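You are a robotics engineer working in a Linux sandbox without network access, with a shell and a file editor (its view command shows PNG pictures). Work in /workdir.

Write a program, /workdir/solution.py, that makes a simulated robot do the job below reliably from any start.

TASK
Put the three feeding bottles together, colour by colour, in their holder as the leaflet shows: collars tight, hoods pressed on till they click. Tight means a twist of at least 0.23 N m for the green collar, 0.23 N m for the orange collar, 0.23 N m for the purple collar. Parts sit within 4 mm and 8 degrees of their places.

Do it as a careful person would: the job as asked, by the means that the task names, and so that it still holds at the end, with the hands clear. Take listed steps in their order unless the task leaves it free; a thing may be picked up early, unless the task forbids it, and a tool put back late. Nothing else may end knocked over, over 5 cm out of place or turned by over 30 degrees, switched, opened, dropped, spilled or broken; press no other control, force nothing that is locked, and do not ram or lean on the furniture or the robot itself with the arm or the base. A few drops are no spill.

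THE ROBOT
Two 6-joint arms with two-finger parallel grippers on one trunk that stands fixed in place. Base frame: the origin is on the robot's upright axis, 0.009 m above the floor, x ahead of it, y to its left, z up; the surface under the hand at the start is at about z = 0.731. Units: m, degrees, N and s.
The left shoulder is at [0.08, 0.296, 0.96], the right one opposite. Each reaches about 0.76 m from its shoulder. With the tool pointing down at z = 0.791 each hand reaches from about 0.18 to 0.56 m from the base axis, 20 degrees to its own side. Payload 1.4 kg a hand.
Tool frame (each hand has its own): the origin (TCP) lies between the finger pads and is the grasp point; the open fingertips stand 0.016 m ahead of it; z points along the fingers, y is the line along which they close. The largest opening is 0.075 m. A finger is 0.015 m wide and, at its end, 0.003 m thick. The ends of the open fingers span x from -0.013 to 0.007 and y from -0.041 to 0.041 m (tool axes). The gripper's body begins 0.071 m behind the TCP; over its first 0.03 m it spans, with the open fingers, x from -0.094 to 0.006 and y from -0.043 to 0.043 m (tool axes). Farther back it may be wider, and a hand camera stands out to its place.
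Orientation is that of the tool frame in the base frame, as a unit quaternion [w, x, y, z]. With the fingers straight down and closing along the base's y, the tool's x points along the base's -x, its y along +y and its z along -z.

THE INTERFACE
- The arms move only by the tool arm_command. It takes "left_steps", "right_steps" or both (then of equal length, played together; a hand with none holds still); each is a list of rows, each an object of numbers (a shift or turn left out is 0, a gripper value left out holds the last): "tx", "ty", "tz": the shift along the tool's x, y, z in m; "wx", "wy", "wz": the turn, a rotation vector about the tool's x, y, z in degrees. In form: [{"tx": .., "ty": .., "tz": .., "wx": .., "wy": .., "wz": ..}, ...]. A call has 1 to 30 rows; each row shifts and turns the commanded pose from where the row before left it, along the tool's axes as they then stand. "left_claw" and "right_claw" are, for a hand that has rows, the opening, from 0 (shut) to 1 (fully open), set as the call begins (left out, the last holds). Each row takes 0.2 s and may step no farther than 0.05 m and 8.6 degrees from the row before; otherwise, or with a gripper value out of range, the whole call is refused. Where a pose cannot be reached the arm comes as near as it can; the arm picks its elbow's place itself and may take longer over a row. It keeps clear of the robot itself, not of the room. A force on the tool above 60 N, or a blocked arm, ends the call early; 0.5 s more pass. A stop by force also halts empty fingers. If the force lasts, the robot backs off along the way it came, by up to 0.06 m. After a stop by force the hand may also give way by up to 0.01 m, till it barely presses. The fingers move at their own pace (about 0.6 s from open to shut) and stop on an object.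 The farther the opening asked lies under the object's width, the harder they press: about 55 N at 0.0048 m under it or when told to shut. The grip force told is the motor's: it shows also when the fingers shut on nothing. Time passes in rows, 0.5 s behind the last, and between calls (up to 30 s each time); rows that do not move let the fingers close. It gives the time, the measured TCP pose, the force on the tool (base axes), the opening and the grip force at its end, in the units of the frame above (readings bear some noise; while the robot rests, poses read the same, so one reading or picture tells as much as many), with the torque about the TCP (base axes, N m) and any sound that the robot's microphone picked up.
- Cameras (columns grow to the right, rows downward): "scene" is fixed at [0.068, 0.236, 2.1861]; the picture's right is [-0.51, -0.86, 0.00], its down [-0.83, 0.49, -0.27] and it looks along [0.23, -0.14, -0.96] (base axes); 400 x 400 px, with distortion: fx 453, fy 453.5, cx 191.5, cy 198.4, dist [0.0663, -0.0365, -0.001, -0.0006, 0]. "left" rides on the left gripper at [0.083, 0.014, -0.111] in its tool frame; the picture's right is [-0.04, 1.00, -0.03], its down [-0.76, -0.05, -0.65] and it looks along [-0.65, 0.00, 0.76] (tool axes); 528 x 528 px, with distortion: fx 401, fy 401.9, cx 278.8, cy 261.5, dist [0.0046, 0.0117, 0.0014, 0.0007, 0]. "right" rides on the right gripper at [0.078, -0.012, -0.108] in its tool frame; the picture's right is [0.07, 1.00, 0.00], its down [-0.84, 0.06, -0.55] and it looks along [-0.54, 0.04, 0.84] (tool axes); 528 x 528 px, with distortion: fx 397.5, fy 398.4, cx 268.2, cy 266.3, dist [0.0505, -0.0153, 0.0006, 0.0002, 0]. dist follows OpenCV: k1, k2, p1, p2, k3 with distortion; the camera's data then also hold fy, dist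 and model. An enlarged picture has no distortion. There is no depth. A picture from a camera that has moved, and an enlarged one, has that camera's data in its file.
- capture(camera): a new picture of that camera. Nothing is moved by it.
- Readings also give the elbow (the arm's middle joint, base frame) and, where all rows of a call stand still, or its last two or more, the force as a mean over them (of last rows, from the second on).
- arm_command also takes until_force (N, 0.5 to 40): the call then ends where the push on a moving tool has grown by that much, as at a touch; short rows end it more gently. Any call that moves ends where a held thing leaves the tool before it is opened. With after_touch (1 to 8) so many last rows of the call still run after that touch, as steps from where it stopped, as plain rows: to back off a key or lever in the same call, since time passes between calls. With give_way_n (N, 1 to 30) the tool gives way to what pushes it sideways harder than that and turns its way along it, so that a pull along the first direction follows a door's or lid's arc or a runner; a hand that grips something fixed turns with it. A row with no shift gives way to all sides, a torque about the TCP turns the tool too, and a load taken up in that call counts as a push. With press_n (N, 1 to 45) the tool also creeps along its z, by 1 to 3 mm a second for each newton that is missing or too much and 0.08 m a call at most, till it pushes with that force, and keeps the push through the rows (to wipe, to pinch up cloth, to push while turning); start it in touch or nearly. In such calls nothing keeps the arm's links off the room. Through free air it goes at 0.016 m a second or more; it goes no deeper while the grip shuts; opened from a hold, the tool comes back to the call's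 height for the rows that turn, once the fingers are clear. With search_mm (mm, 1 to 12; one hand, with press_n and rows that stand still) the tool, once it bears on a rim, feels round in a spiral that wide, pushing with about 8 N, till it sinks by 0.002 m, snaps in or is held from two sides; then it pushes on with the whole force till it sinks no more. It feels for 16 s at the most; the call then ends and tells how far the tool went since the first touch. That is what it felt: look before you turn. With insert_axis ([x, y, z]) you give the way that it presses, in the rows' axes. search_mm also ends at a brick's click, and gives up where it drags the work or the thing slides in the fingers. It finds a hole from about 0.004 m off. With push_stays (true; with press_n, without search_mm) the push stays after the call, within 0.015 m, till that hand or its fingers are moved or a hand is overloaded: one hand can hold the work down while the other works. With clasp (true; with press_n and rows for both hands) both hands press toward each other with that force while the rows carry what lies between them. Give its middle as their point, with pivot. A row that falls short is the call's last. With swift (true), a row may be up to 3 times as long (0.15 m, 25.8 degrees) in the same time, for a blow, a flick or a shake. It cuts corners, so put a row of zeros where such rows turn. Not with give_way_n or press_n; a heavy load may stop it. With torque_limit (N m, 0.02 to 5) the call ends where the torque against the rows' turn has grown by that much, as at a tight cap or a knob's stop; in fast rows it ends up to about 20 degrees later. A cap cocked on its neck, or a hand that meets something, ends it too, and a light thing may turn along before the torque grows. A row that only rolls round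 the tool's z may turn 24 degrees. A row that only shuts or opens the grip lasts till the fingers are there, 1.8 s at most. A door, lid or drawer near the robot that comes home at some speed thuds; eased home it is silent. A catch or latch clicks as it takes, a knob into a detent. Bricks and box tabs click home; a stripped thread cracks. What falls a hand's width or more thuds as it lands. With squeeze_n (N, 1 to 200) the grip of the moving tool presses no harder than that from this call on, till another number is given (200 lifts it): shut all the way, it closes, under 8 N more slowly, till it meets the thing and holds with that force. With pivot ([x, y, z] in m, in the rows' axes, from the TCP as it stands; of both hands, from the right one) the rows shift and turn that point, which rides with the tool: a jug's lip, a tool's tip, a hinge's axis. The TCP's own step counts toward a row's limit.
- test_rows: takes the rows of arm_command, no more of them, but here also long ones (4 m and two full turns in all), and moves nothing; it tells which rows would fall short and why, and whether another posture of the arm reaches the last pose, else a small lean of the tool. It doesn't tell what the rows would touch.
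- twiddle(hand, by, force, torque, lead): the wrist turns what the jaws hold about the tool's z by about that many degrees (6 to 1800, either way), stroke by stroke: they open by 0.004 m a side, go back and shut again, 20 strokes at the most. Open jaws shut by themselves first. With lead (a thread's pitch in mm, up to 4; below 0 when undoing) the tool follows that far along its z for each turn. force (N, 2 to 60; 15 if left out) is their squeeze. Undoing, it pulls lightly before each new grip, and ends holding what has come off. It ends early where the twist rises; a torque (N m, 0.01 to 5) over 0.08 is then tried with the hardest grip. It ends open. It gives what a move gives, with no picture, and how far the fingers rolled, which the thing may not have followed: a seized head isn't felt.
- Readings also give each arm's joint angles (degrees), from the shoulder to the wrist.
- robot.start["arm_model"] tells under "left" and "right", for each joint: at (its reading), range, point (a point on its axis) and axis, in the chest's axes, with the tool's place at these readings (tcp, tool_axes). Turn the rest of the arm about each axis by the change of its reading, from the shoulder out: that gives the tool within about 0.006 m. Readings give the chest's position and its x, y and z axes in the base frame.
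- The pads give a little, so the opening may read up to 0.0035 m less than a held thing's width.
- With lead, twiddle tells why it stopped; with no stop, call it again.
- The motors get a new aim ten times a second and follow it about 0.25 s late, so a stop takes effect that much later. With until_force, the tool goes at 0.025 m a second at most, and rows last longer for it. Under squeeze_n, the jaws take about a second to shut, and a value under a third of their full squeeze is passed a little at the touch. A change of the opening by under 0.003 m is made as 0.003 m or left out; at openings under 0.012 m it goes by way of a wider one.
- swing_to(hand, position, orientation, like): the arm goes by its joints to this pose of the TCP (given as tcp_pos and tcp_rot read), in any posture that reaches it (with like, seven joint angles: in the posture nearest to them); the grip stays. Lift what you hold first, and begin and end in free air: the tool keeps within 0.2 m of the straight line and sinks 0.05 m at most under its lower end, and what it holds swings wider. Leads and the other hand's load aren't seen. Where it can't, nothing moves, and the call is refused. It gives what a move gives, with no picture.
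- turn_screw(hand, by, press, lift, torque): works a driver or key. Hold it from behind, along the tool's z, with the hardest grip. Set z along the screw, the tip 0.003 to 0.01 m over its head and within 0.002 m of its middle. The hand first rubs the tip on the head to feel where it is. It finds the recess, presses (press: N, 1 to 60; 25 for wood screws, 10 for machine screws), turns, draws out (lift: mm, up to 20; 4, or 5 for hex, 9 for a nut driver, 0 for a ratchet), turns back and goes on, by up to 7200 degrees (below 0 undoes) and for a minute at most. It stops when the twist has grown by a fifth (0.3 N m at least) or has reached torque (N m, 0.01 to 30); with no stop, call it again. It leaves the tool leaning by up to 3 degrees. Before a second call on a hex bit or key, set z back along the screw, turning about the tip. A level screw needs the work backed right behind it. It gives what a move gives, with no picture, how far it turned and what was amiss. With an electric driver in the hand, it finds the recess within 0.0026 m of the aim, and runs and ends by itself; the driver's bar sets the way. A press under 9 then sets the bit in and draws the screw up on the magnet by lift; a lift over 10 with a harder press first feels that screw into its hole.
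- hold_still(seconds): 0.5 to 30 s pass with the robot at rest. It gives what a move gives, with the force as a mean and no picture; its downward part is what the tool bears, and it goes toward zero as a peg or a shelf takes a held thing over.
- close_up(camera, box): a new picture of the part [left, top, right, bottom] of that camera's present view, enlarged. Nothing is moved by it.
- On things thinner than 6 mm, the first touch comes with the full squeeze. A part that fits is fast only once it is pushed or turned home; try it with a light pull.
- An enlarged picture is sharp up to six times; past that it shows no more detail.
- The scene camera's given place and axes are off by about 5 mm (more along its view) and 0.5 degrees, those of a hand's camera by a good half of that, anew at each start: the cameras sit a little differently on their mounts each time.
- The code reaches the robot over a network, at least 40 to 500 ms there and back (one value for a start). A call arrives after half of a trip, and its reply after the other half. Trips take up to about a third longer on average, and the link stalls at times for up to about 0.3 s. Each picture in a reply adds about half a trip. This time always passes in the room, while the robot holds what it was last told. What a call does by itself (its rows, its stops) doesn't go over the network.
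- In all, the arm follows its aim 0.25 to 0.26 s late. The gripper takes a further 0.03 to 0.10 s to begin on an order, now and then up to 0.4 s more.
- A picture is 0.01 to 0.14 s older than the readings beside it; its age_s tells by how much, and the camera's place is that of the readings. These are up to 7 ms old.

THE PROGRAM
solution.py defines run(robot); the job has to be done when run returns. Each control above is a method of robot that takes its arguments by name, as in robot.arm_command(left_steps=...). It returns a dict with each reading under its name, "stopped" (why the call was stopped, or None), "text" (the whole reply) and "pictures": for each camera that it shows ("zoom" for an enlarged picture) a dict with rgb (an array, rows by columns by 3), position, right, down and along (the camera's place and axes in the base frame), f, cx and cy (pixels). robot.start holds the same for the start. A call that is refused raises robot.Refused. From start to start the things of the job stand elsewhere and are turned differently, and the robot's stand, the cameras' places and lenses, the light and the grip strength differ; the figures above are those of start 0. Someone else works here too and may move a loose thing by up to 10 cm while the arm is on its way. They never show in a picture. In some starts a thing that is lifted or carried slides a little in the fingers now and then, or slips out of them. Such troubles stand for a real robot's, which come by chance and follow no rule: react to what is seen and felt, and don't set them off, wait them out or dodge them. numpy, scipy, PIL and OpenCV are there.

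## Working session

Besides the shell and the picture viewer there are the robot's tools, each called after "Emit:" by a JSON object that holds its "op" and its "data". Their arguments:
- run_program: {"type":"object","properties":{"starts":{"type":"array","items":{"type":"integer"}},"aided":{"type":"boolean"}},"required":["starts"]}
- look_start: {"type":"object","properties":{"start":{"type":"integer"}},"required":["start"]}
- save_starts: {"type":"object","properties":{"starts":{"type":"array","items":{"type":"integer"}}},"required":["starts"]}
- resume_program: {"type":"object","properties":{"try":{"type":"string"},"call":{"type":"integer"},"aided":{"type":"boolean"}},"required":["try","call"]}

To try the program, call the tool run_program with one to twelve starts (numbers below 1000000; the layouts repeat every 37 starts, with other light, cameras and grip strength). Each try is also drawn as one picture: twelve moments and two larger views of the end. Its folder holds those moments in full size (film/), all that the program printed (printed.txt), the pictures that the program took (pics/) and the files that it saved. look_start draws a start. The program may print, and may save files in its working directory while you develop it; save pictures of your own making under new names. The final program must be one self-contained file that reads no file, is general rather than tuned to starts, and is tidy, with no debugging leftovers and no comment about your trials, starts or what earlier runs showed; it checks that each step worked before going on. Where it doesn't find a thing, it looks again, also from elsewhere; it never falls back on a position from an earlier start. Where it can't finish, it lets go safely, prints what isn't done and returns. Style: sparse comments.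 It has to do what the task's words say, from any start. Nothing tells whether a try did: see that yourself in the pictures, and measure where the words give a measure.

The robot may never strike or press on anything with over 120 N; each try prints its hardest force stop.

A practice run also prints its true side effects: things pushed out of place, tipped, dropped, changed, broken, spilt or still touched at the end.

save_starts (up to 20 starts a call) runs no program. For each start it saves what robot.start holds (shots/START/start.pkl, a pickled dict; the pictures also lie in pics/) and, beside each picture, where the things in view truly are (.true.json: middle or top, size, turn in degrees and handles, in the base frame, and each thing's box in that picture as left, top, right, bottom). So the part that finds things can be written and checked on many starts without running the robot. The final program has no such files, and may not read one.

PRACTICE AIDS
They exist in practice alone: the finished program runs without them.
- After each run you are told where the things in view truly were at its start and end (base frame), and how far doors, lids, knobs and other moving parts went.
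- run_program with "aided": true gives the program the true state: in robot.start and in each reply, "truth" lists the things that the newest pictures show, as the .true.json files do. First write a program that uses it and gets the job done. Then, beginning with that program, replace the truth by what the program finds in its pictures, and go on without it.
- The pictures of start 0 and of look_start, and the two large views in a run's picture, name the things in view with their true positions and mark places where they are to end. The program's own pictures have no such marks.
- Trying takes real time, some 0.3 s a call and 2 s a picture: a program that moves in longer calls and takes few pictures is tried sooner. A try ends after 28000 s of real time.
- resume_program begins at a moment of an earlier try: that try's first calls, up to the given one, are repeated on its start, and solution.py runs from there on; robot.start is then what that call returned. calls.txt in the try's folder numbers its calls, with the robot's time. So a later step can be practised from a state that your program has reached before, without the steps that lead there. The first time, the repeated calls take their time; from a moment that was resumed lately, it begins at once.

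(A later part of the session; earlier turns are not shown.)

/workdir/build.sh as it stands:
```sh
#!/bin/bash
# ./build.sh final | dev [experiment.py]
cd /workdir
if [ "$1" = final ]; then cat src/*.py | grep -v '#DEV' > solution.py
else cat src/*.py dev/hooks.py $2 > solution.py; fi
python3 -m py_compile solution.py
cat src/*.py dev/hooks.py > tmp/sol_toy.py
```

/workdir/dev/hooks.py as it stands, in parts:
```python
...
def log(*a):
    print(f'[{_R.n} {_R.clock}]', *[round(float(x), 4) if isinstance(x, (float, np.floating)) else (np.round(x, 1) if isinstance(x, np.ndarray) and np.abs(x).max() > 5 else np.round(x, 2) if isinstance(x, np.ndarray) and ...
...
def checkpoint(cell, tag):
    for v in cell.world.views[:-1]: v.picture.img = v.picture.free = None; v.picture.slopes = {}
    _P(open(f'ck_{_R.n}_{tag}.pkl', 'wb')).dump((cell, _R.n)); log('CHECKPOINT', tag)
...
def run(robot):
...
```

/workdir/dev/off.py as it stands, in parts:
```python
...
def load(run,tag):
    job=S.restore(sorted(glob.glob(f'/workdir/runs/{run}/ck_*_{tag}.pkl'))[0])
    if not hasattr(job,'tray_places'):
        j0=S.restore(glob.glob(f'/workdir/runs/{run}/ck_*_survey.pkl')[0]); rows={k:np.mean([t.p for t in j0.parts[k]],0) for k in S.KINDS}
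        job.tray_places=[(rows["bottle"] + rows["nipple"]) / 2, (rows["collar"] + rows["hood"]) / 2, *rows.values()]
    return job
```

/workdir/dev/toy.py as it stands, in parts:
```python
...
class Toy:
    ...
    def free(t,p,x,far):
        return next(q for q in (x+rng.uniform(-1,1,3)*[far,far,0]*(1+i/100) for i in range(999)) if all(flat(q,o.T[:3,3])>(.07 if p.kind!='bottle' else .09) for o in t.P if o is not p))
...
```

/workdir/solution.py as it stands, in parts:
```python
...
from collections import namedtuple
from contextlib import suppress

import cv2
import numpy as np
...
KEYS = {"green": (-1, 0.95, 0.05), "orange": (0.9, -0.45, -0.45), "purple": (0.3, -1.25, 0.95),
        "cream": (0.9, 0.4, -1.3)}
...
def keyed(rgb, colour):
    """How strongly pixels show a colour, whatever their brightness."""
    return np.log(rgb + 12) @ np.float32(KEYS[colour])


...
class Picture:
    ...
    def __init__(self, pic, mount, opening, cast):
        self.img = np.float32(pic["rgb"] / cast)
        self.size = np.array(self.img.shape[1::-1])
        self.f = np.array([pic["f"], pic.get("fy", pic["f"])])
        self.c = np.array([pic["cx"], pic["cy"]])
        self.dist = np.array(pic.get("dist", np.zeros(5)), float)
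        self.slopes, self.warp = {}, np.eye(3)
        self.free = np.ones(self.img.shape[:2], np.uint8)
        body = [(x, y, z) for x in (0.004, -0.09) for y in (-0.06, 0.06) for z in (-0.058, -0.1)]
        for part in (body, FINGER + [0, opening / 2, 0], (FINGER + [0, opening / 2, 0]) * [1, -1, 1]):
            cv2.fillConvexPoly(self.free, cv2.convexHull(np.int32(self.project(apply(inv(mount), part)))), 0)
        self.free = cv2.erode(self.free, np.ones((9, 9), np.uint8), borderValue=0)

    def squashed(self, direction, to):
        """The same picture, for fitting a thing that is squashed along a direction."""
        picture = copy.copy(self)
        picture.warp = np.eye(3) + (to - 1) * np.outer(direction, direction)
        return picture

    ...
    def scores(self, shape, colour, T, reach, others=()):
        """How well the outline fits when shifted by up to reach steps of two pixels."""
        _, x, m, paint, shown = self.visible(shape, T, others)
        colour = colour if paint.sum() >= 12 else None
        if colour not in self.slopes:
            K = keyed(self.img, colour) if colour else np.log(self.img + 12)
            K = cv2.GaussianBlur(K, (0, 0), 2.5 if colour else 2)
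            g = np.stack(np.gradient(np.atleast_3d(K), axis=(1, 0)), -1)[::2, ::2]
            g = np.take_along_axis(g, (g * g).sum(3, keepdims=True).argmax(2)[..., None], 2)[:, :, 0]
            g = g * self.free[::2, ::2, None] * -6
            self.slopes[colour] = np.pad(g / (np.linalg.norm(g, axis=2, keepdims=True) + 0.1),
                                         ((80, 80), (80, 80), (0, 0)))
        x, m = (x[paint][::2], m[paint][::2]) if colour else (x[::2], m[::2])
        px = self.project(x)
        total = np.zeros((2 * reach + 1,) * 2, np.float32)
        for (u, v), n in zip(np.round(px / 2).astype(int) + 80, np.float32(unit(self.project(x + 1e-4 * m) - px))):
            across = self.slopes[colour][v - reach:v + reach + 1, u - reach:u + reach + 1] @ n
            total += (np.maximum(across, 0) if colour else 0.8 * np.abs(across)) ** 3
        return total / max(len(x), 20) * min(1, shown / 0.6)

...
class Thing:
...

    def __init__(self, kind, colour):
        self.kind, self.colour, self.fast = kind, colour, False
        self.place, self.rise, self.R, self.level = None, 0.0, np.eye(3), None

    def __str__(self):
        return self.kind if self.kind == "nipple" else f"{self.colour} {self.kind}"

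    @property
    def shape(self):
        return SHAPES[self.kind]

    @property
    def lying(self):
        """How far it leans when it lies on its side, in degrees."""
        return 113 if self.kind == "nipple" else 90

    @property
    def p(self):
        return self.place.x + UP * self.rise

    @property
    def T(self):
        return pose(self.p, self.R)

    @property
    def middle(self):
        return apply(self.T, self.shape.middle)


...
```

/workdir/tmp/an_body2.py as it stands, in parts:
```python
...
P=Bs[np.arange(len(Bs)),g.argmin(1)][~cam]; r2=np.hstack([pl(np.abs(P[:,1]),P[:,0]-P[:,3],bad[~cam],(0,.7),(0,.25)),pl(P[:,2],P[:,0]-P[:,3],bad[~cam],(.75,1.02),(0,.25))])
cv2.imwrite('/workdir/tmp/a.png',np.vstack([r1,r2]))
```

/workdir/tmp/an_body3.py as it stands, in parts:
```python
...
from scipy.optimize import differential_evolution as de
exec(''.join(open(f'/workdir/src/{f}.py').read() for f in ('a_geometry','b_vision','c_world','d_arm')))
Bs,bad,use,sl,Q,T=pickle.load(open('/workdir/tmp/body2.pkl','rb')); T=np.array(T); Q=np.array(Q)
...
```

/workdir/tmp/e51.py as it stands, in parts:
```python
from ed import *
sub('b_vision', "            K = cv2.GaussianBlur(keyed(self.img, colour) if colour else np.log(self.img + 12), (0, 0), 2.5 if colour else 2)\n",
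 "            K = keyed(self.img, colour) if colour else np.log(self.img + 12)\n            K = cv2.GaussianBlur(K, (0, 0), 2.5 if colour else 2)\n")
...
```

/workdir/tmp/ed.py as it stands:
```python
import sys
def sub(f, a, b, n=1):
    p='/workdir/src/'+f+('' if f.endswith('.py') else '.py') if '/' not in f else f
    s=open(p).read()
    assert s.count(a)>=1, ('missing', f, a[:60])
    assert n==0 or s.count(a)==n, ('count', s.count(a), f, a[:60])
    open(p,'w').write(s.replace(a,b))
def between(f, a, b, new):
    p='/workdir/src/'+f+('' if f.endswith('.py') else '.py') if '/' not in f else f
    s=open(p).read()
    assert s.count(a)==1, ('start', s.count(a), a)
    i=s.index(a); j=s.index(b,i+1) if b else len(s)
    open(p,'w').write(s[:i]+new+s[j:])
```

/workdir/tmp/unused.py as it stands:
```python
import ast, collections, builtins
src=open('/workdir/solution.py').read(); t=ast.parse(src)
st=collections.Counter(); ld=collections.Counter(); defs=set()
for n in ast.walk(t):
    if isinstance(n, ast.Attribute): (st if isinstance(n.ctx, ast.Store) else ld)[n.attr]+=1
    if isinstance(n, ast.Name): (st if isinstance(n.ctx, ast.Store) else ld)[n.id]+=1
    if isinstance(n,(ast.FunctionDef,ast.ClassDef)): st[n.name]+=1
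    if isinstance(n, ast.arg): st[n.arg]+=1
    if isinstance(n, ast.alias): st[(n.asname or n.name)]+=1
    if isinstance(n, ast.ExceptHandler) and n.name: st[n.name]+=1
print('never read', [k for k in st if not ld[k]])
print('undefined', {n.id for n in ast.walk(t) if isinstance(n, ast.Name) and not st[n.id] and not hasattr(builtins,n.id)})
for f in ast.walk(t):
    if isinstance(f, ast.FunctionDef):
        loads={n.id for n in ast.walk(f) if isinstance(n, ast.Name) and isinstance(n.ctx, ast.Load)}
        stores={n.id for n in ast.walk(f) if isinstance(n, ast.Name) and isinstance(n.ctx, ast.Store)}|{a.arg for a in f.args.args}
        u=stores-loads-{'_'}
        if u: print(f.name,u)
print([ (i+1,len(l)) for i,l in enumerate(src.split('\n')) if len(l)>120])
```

```bash
cd /workdir; for s in 120 123 126 131 121; do echo "== $s"; ls -la --time-style=full-iso runs/047_start$s | cut -c24-; cat runs/047_start$s/printed.txt; tail -5 runs/047_start$s/calls.txt; ls runs/047_start$s/pics | wc -l; ls -la --time-style=full-iso runs/047_start$s/pics | tail -2; done; free -m; dmesg 2>/dev/null | tail; df -h /workdir /tmp; cat /sys/fs/cgroup/memory.events /sys/fs/cgroup/memory.max /sys/fs/cgroup/memory.peak 2>/dev/null; ps aux --sort=-rss | head
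```

```text
== 120

ent    4096 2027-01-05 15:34:48.811765314 +0000 .
ent    4096 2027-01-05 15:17:35.271721721 +0000 ..
ent    7229 1970-01-01 00:00:00.000000000 +0000 calls.txt
ent    4096 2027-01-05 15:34:48.695765309 +0000 film
ent 1281077 1970-01-01 00:00:00.000000000 +0000 film.png
ent    4096 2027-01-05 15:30:17.923050677 +0000 pics
ent       0 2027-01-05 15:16:47.088842574 +0000 printed.txt
ent   98450 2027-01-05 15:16:46.750452602 +0000 solution.py
320 721.5 s arm_command
321 724.3 s arm_command
322 726.1 s arm_command
323 733.7 s arm_command
324 736.5 s arm_command
142
-rw-r--r-- 1 agent agent    275 1970-01-01 00:00:00.000000000 +0000 367_left.json
-rw-r--r-- 1 agent agent 443790 1970-01-01 00:00:00.000000000 +0000 367_left.png
== 123

ent    4096 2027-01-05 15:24:36.683739496 +0000 .
ent    4096 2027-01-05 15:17:35.271721721 +0000 ..
ent    4032 1970-01-01 00:00:00.000000000 +0000 calls.txt
ent    4096 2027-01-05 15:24:36.595739492 +0000 film
ent 1214582 1970-01-01 00:00:00.000000000 +0000 film.png
ent    4096 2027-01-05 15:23:58.989329153 +0000 pics
ent       0 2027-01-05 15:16:46.217381021 +0000 printed.txt
ent   98450 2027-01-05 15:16:45.854886121 +0000 solution.py
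182 381.6 s arm_command
183 381.7 s capture
184 385.6 s arm_command
185 387.6 s arm_command
186 389.5 s arm_command
94
-rw-r--r-- 1 agent agent    279 1970-01-01 00:00:00.000000000 +0000 221_left.json
-rw-r--r-- 1 agent agent 386342 1970-01-01 00:00:00.000000000 +0000 221_left.png
== 126

ent    4096 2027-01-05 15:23:04.775735619 +0000 .
ent    4096 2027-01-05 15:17:35.271721721 +0000 ..
ent    3703 1970-01-01 00:00:00.000000000 +0000 calls.txt
ent    4096 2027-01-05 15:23:04.707735616 +0000 film
ent 1169360 1970-01-01 00:00:00.000000000 +0000 film.png
ent    4096 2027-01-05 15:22:06.794029695 +0000 pics
ent      61 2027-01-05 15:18:24.248951858 +0000 printed.txt
ent   98450 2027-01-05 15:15:59.072058100 +0000 solution.py
the green bottle slipped out of the left hand; looking again
167 354.9 s arm_command
168 358.4 s arm_command
169 362.9 s arm_command
170 366.2 s arm_command
171 370.5 s arm_command
82
-rw-r--r-- 1 agent agent    277 1970-01-01 00:00:00.000000000 +0000 201_left.json
-rw-r--r-- 1 agent agent 334737 1970-01-01 00:00:00.000000000 +0000 201_left.png
== 131

ent    4096 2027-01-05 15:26:19.563743835 +0000 .
ent    4096 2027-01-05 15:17:35.271721721 +0000 ..
ent    5390 1970-01-01 00:00:00.000000000 +0000 calls.txt
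ent    4096 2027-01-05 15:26:19.479743831 +0000 film
ent 1115538 1970-01-01 00:00:00.000000000 +0000 film.png
ent    4096 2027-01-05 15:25:43.266394928 +0000 pics
ent       0 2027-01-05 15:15:58.738631631 +0000 printed.txt
ent   98450 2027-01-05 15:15:58.439375517 +0000 solution.py
240 504.3 s test_rows
241 509.5 s arm_command
242 512.7 s arm_command
243 512.8 s capture
244 516.3 s arm_command
110
-rw-r--r-- 1 agent agent    277 1970-01-01 00:00:00.000000000 +0000 286_left.json
-rw-r--r-- 1 agent agent 435857 1970-01-01 00:00:00.000000000 +0000 286_left.png
== 121

ent    4096 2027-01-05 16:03:12.191837160 +0000 .
ent    4096 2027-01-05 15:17:35.271721721 +0000 ..
ent   16736 1970-01-01 00:00:00.000000000 +0000 calls.txt
ent    4096 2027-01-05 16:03:11.943837150 +0000 film
ent 1230940 1970-01-01 00:00:00.000000000 +0000 film.png
ent   12288 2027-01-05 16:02:30.473422504 +0000 pics
ent     154 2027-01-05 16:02:36.640145245 +0000 printed.txt
ent   98450 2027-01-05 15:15:59.334327337 +0000 solution.py
the green collar is tight at 0.44 N m
the orange collar is tight at 0.58 N m
the purple collar is tight at 0.47 N m
green: done
orange: done
purple: done
712 1884.1 s capture
713 1886.5 s arm_command
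714 1887.9 s arm_command
715 1888.2 s test_rows
716 1892.3 s arm_command
228
-rw-r--r-- 1 agent agent    278 1970-01-01 00:00:00.000000000 +0000 779_right.json
-rw-r--r-- 1 agent agent 416935 1970-01-01 00:00:00.000000000 +0000 779_right.png
               total        used        free      shared  buff/cache   available
Mem:            3983         387        3611          13         217        3596
Swap:              0           0           0
Filesystem      Size  Used Avail Use% Mounted on
/dev/vda        252G   11G   71G  13% /
/dev/vda        252G   11G   71G  13% /
USER       PID %CPU %MEM    VSZ   RSS TTY      STAT START   TIME COMMAND
root         1  0.3  0.3  67268 14952 ?        S<Ll Jan04   4:17 /process_api --firecracker-init --addr 0.0.0.0:2024 --max-ws-buffer-size 32768 --block-local-connections --log-vsock-port 5002 --control-vsock-port 5001 --listen-vsock-port 2024 --tcp-readiness-only --auth-required
agent    14955  0.0  0.1   7112  4236 ?        R    16:32   0:00 ps aux --sort=-rss
agent    14906  0.0  0.0   6392  3624 ?        S    16:32   0:00 bash /dev/fd/3
agent      450  0.0  0.0   6392  3604 ?        Ss   Jan04   0:01 bash /dev/fd/3
agent    14907  9.0  0.0   6132  3328 ?        S    16:32   0:00 bash /dev/fd/3
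agent    14956  0.0  0.0   7696  3160 ?        S    16:32   0:00 head
root         2  0.0  0.0      0     0 ?        S    Jan04   0:00 [kthreadd]
```

View /workdir/runs/047_start120/film.png

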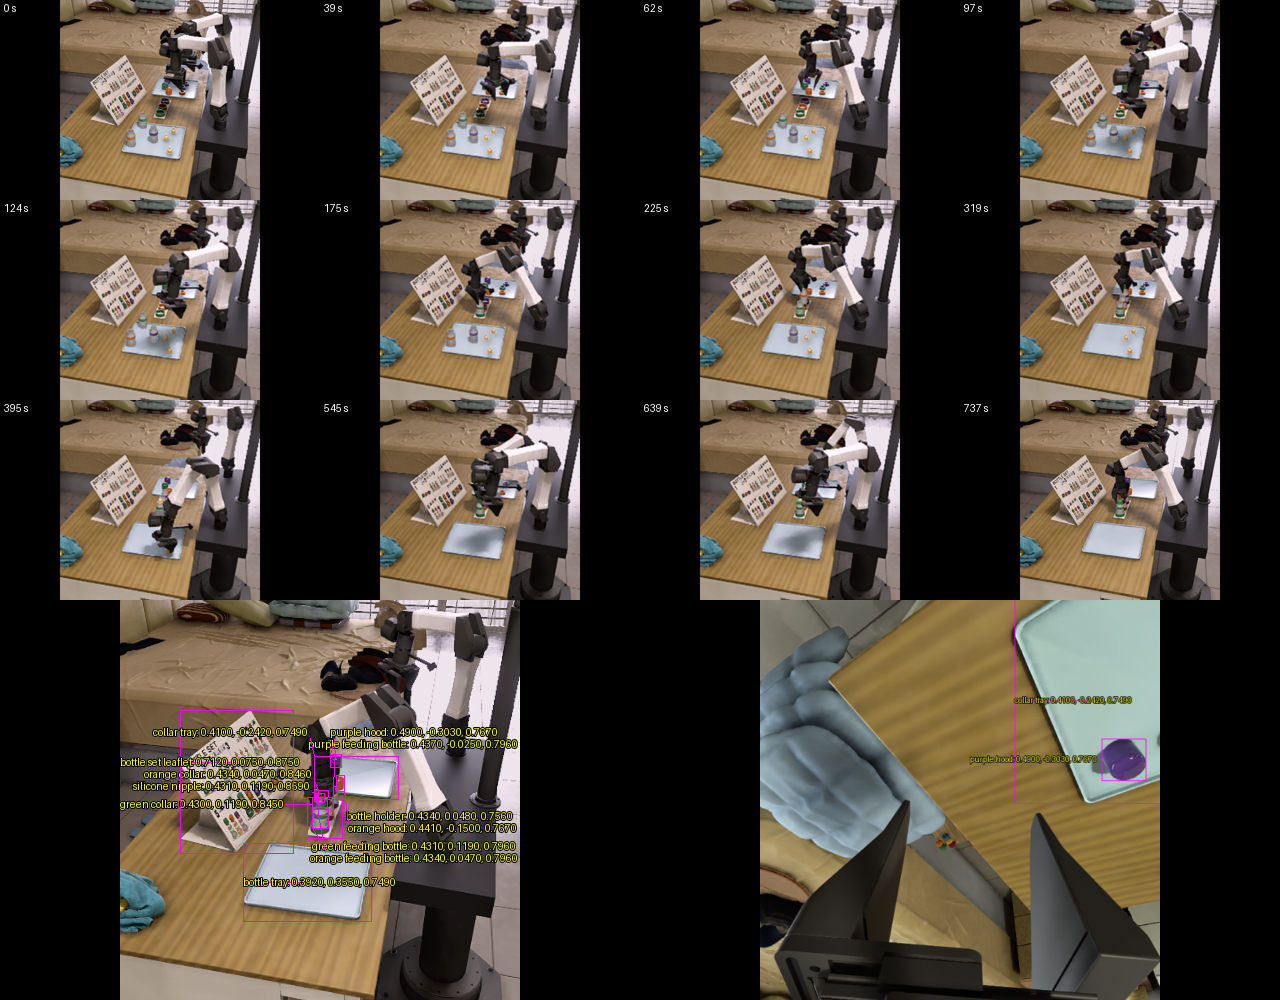

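```bash
cd /workdir; cat > tmp/peak.py <<'EOF'
import subprocess,resource,sys
subprocess.run('python3 dev/toy.py '+' '.join(sys.argv[1:])+' 2>&1 | tail -1',shell=True)
print('peak MB',resource.getrusage(resource.RUSAGE_CHILDREN).ru_maxrss//1024)
EOF
python3 tmp/peak.py 28
cd tmp; cat > e52.py <<'EOF'
from ed import *
sub('a_geometry', "from contextlib import suppress\n", "from contextlib import suppress\nfrom functools import lru_cache\n")
sub('b_vision', '''        self.img = np.float32(pic["rgb"] / cast)
        self.size = np.array(self.img.shape[1::-1])
''', '''        self.rgb, self.cast, self.warp = pic["rgb"], cast, np.eye(3)
        self.size = np.array(self.rgb.shape[1::-1])
''')
sub('b_vision', "        self.slopes, self.warp = {}, np.eye(3)\n", "")
sub('b_vision', "np.ones(self.img.shape[:2], np.uint8)", "np.ones(self.rgb.shape[:2], np.uint8)")
sub('b_vision', '''    def squashed(self, direction, to):
''', '''    @property
    @lru_cache(maxsize=2)
    def img(self):
        return np.float32(self.rgb / self.cast)

    @lru_cache(maxsize=len(KEYS) + 1)
    def slopes(self, colour):
        """The directions of the edges of a colour (or of any), at half size and with a margin."""
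        K = cv2.GaussianBlur(keyed(self.img, colour) if colour else np.log(self.img + 12), (0, 0), 2.5 if colour else 2)
        g = np.stack(np.gradient(np.atleast_3d(K), axis=(1, 0)), -1)[::2, ::2]
        g = np.take_along_axis(g, (g * g).sum(3, keepdims=True).argmax(2)[..., None], 2)[:, :, 0]
        g = g * self.free[::2, ::2, None] * -6
        return np.pad(g / (np.linalg.norm(g, axis=2, keepdims=True) + 0.1), ((80, 80), (80, 80), (0, 0)))

    def squashed(self, direction, to):
''')
between('b_vision', "        if colour not in self.slopes:\n", "        x, m = (x[paint][::2]", "")
sub('b_vision', "self.slopes[colour][v - reach", "self.slopes(colour)[v - reach")
sub('/workdir/dev/hooks.py', "    for v in cell.world.views[:-1]: v.picture.img = v.picture.free = None; v.picture.slopes = {}", "    for v in cell.world.views[:-1]: v.picture.rgb = v.picture.free = None")
EOF
python3 e52.py; cd ..; ./build.sh final; python3 tmp/unused.py | tail -1; python3 tmp/peak.py 28; python3 -c "
import pickle; s=pickle.load(open('shots/1/start.pkl','rb')); print(s['pictures']['left']['rgb'].dtype)"; sed -n '/def scores/,/return total/p' solution.py
```

```text
toy ['28'] OK hits 0 clock 1342 real 73 unused []
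peak MB 507
[]
toy ['28'] OK hits 0 clock 1342 real 76 unused []
peak MB 195
uint8
    def scores(self, shape, colour, T, reach, others=()):
        """How well the outline fits when shifted by up to reach steps of two pixels."""
        _, x, m, paint, shown = self.visible(shape, T, others)
        colour = colour if paint.sum() >= 12 else None
        x, m = (x[paint][::2], m[paint][::2]) if colour else (x[::2], m[::2])
        px = self.project(x)
        total = np.zeros((2 * reach + 1,) * 2, np.float32)
        for (u, v), n in zip(np.round(px / 2).astype(int) + 80, np.float32(unit(self.project(x + 1e-4 * m) - px))):
            across = self.slopes(colour)[v - reach:v + reach + 1, u - reach:u + reach + 1] @ n
            total += (np.maximum(across, 0) if colour else 0.8 * np.abs(across)) ** 3
        return total / max(len(x), 20) * min(1, shown / 0.6)
```

View /workdir/runs/047_start130/film.png

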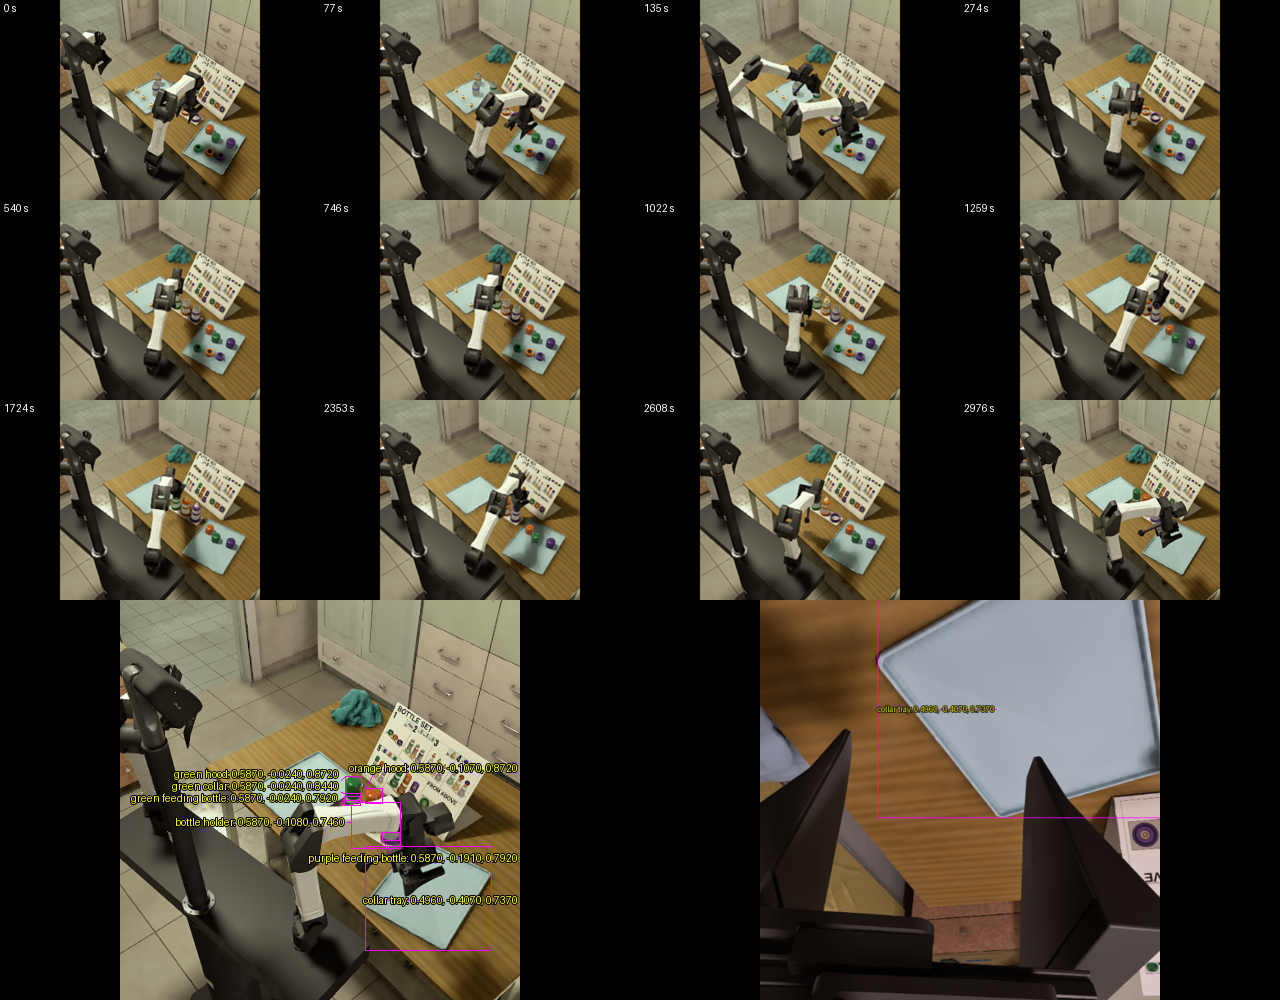

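```bash
cd /workdir; cat > dev/last.py <<'EOF'
"""last.py n cols size runs...: the last n pictures of each run -> tmp/a.png"""
import sys,glob,os,cv2,numpy as np
n,cols,size=map(int,sys.argv[1:4]); ims=[]
for r in sys.argv[4:]:
    r,_,span=r.partition(':')
    fs=sorted(glob.glob(f'{r}/pics/*.png'),key=lambda f:int(os.path.basename(f).split('_')[0]))
    if span: a,b=map(int,span.split('-')); fs=[f for f in fs if a<=int(os.path.basename(f).split('_')[0])<=b]
    for f in fs[-n:]:
        im=cv2.resize(cv2.imread(f),(size,size),interpolation=cv2.INTER_AREA); cv2.putText(im,r.split('start')[-1]+' '+os.path.basename(f)[:-4],(3,size-6),0,.45,(0,255,255),1); ims.append(im)
ims+=[0*ims[0]]*(-len(ims)%cols)
cv2.imwrite('/workdir/tmp/a.png',np.vstack([np.hstack(ims[i:i+cols]) for i in range(0,len(ims),cols)]))
EOF
python3 dev/last.py 3 3 440 runs/047_start130; cp tmp/a.png tmp/b.png; grep -n "swing_to" runs/047_start130/calls.txt; ls runs/047_start130/pics/*.png | xargs -n1 basename | sort -n | tr '\n' ' ' | sed 's/.png//g; s/_left/l/g; s/_right/r/g'
```

```text
1:1 0.8 s swing_to
2:2 1.6 s swing_to
1028:1028 2360.9 s swing_to
1029:1029 2361.7 s swing_to
000l 000r 000_scene 008l 012l 015l 019l 023l 026l 030l 034l 038l 041l 048r 052r 055r 059r 063r 066r 070r 074r 077r 081r 089l 092l 103l 107l 122l 124l 129l 132l 158l 160l 167r 169r 181r 191r 193r 200l 202l 228l 230l 237r 239r 249r 260r 262r 267r 269r 287r 302r 305r 307r 309r 311r 316r 319r 322r 325r 328r 331r 335r 338r 343r 345r 365r 368r 372r 376r 378r 386r 402r 414r 416r 422l 424l 441l 448r 450r 457r 460r 463r 466r 469r 472r 476r 478r 487r 502r 504r 508r 510r 517r 520r 523r 526r 529r 532r 537r 539r 546r 556r 558r 563r 565r 575r 586r 588r 592r 594r 603r 614r 616r 620r 622r 632r 643r 645r 649r 825r 827r 829r 833r 837r 839r 849r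 869r 872r 885r 887r 891r 992r 996r 1000r 1002r 1011r 1029r 1038r 1040r 1044r 1098r 1108r 1111r 1114r 1118r 1187r 1191r 1195r 1197r 1206r 1225r 1235r 1237r 1241r 1243r 1253r 1256r 1278r 1280r 1282r 1286r 1288r 1297r 1314r 1316r 1320r 1322r 1331r 1347r 1349r 1354r 1357r 1360r 
```

View /workdir/tmp/b.png

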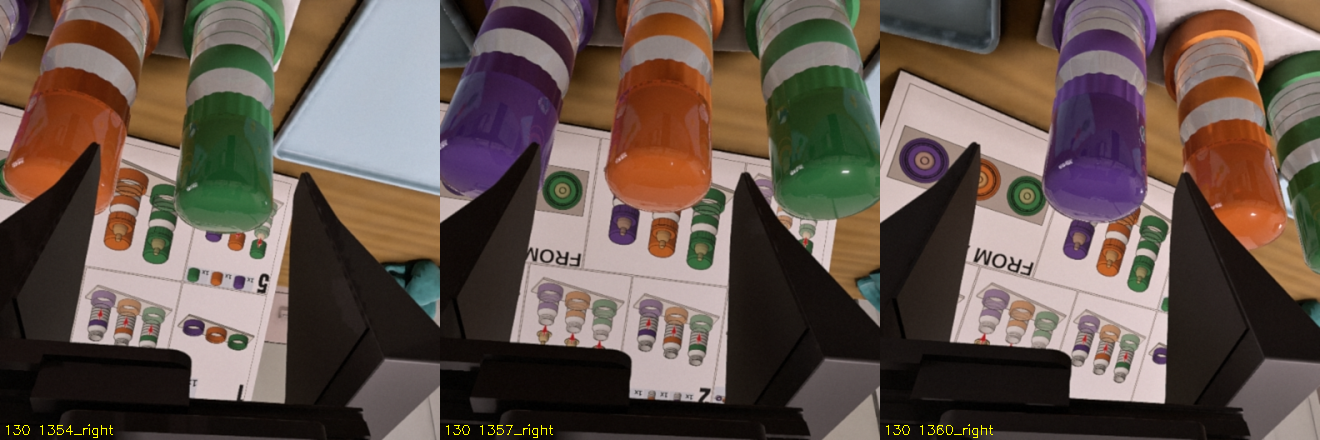

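```bash
cd /workdir; python3 dev/last.py 40 5 300 runs/047_start130:260-311 runs/047_start130:343-386 runs/047_start130:448-457 runs/047_start130:476-517; sed -n 975,1032p runs/047_start130/calls.txt | awk '{printf "%s:%s:%s ", $1,$2,substr($4,1,3)}'
```

```text
975:2215.7:arm 976:2220.3:arm 977:2223.1:arm 978:2224.2:arm 979:2228.7:arm 980:2230.2:arm 981:2233.4:arm 982:2234.6:arm 983:2240.0:arm 984:2242.8:arm 985:2245.6:arm 986:2248.4:arm 987:2251.2:arm 988:2252.9:arm 989:2257.1:arm 990:2258.5:arm 991:2261.6:arm 992:2263.1:arm 993:2268.4:arm 994:2271.2:arm 995:2273.1:arm 996:2277.5:arm 997:2278.9:arm 998:2282.3:arm 999:2283.4:arm 1000:2288.8:arm 1001:2291.6:arm 1002:2293.3:arm 1003:2297.6:arm 1004:2299.0:arm 1005:2302.2:arm 1006:2303.4:arm 1007:2308.8:arm 1008:2311.6:arm 1009:2313.2:arm 1010:2317.5:arm 1011:2319.0:arm 1012:2322.2:arm 1013:2323.3:arm 1014:2328.7:arm 1015:2331.5:arm 1016:2334.3:arm 1017:2337.1:arm 1018:2339.8:arm 1019:2342.6:arm 1020:2344.3:arm 1021:2348.5:arm 1022:2349.9:arm 1023:2353.1:arm 1024:2354.3:arm 1025:2357.2:arm 1026:2357.2:cap 1027:2360.1:arm 1028:2360.9:swi 1029:2361.7:swi 1030:2362.9:arm 1031:2364.1:arm 1032:2365.1:arm 
```

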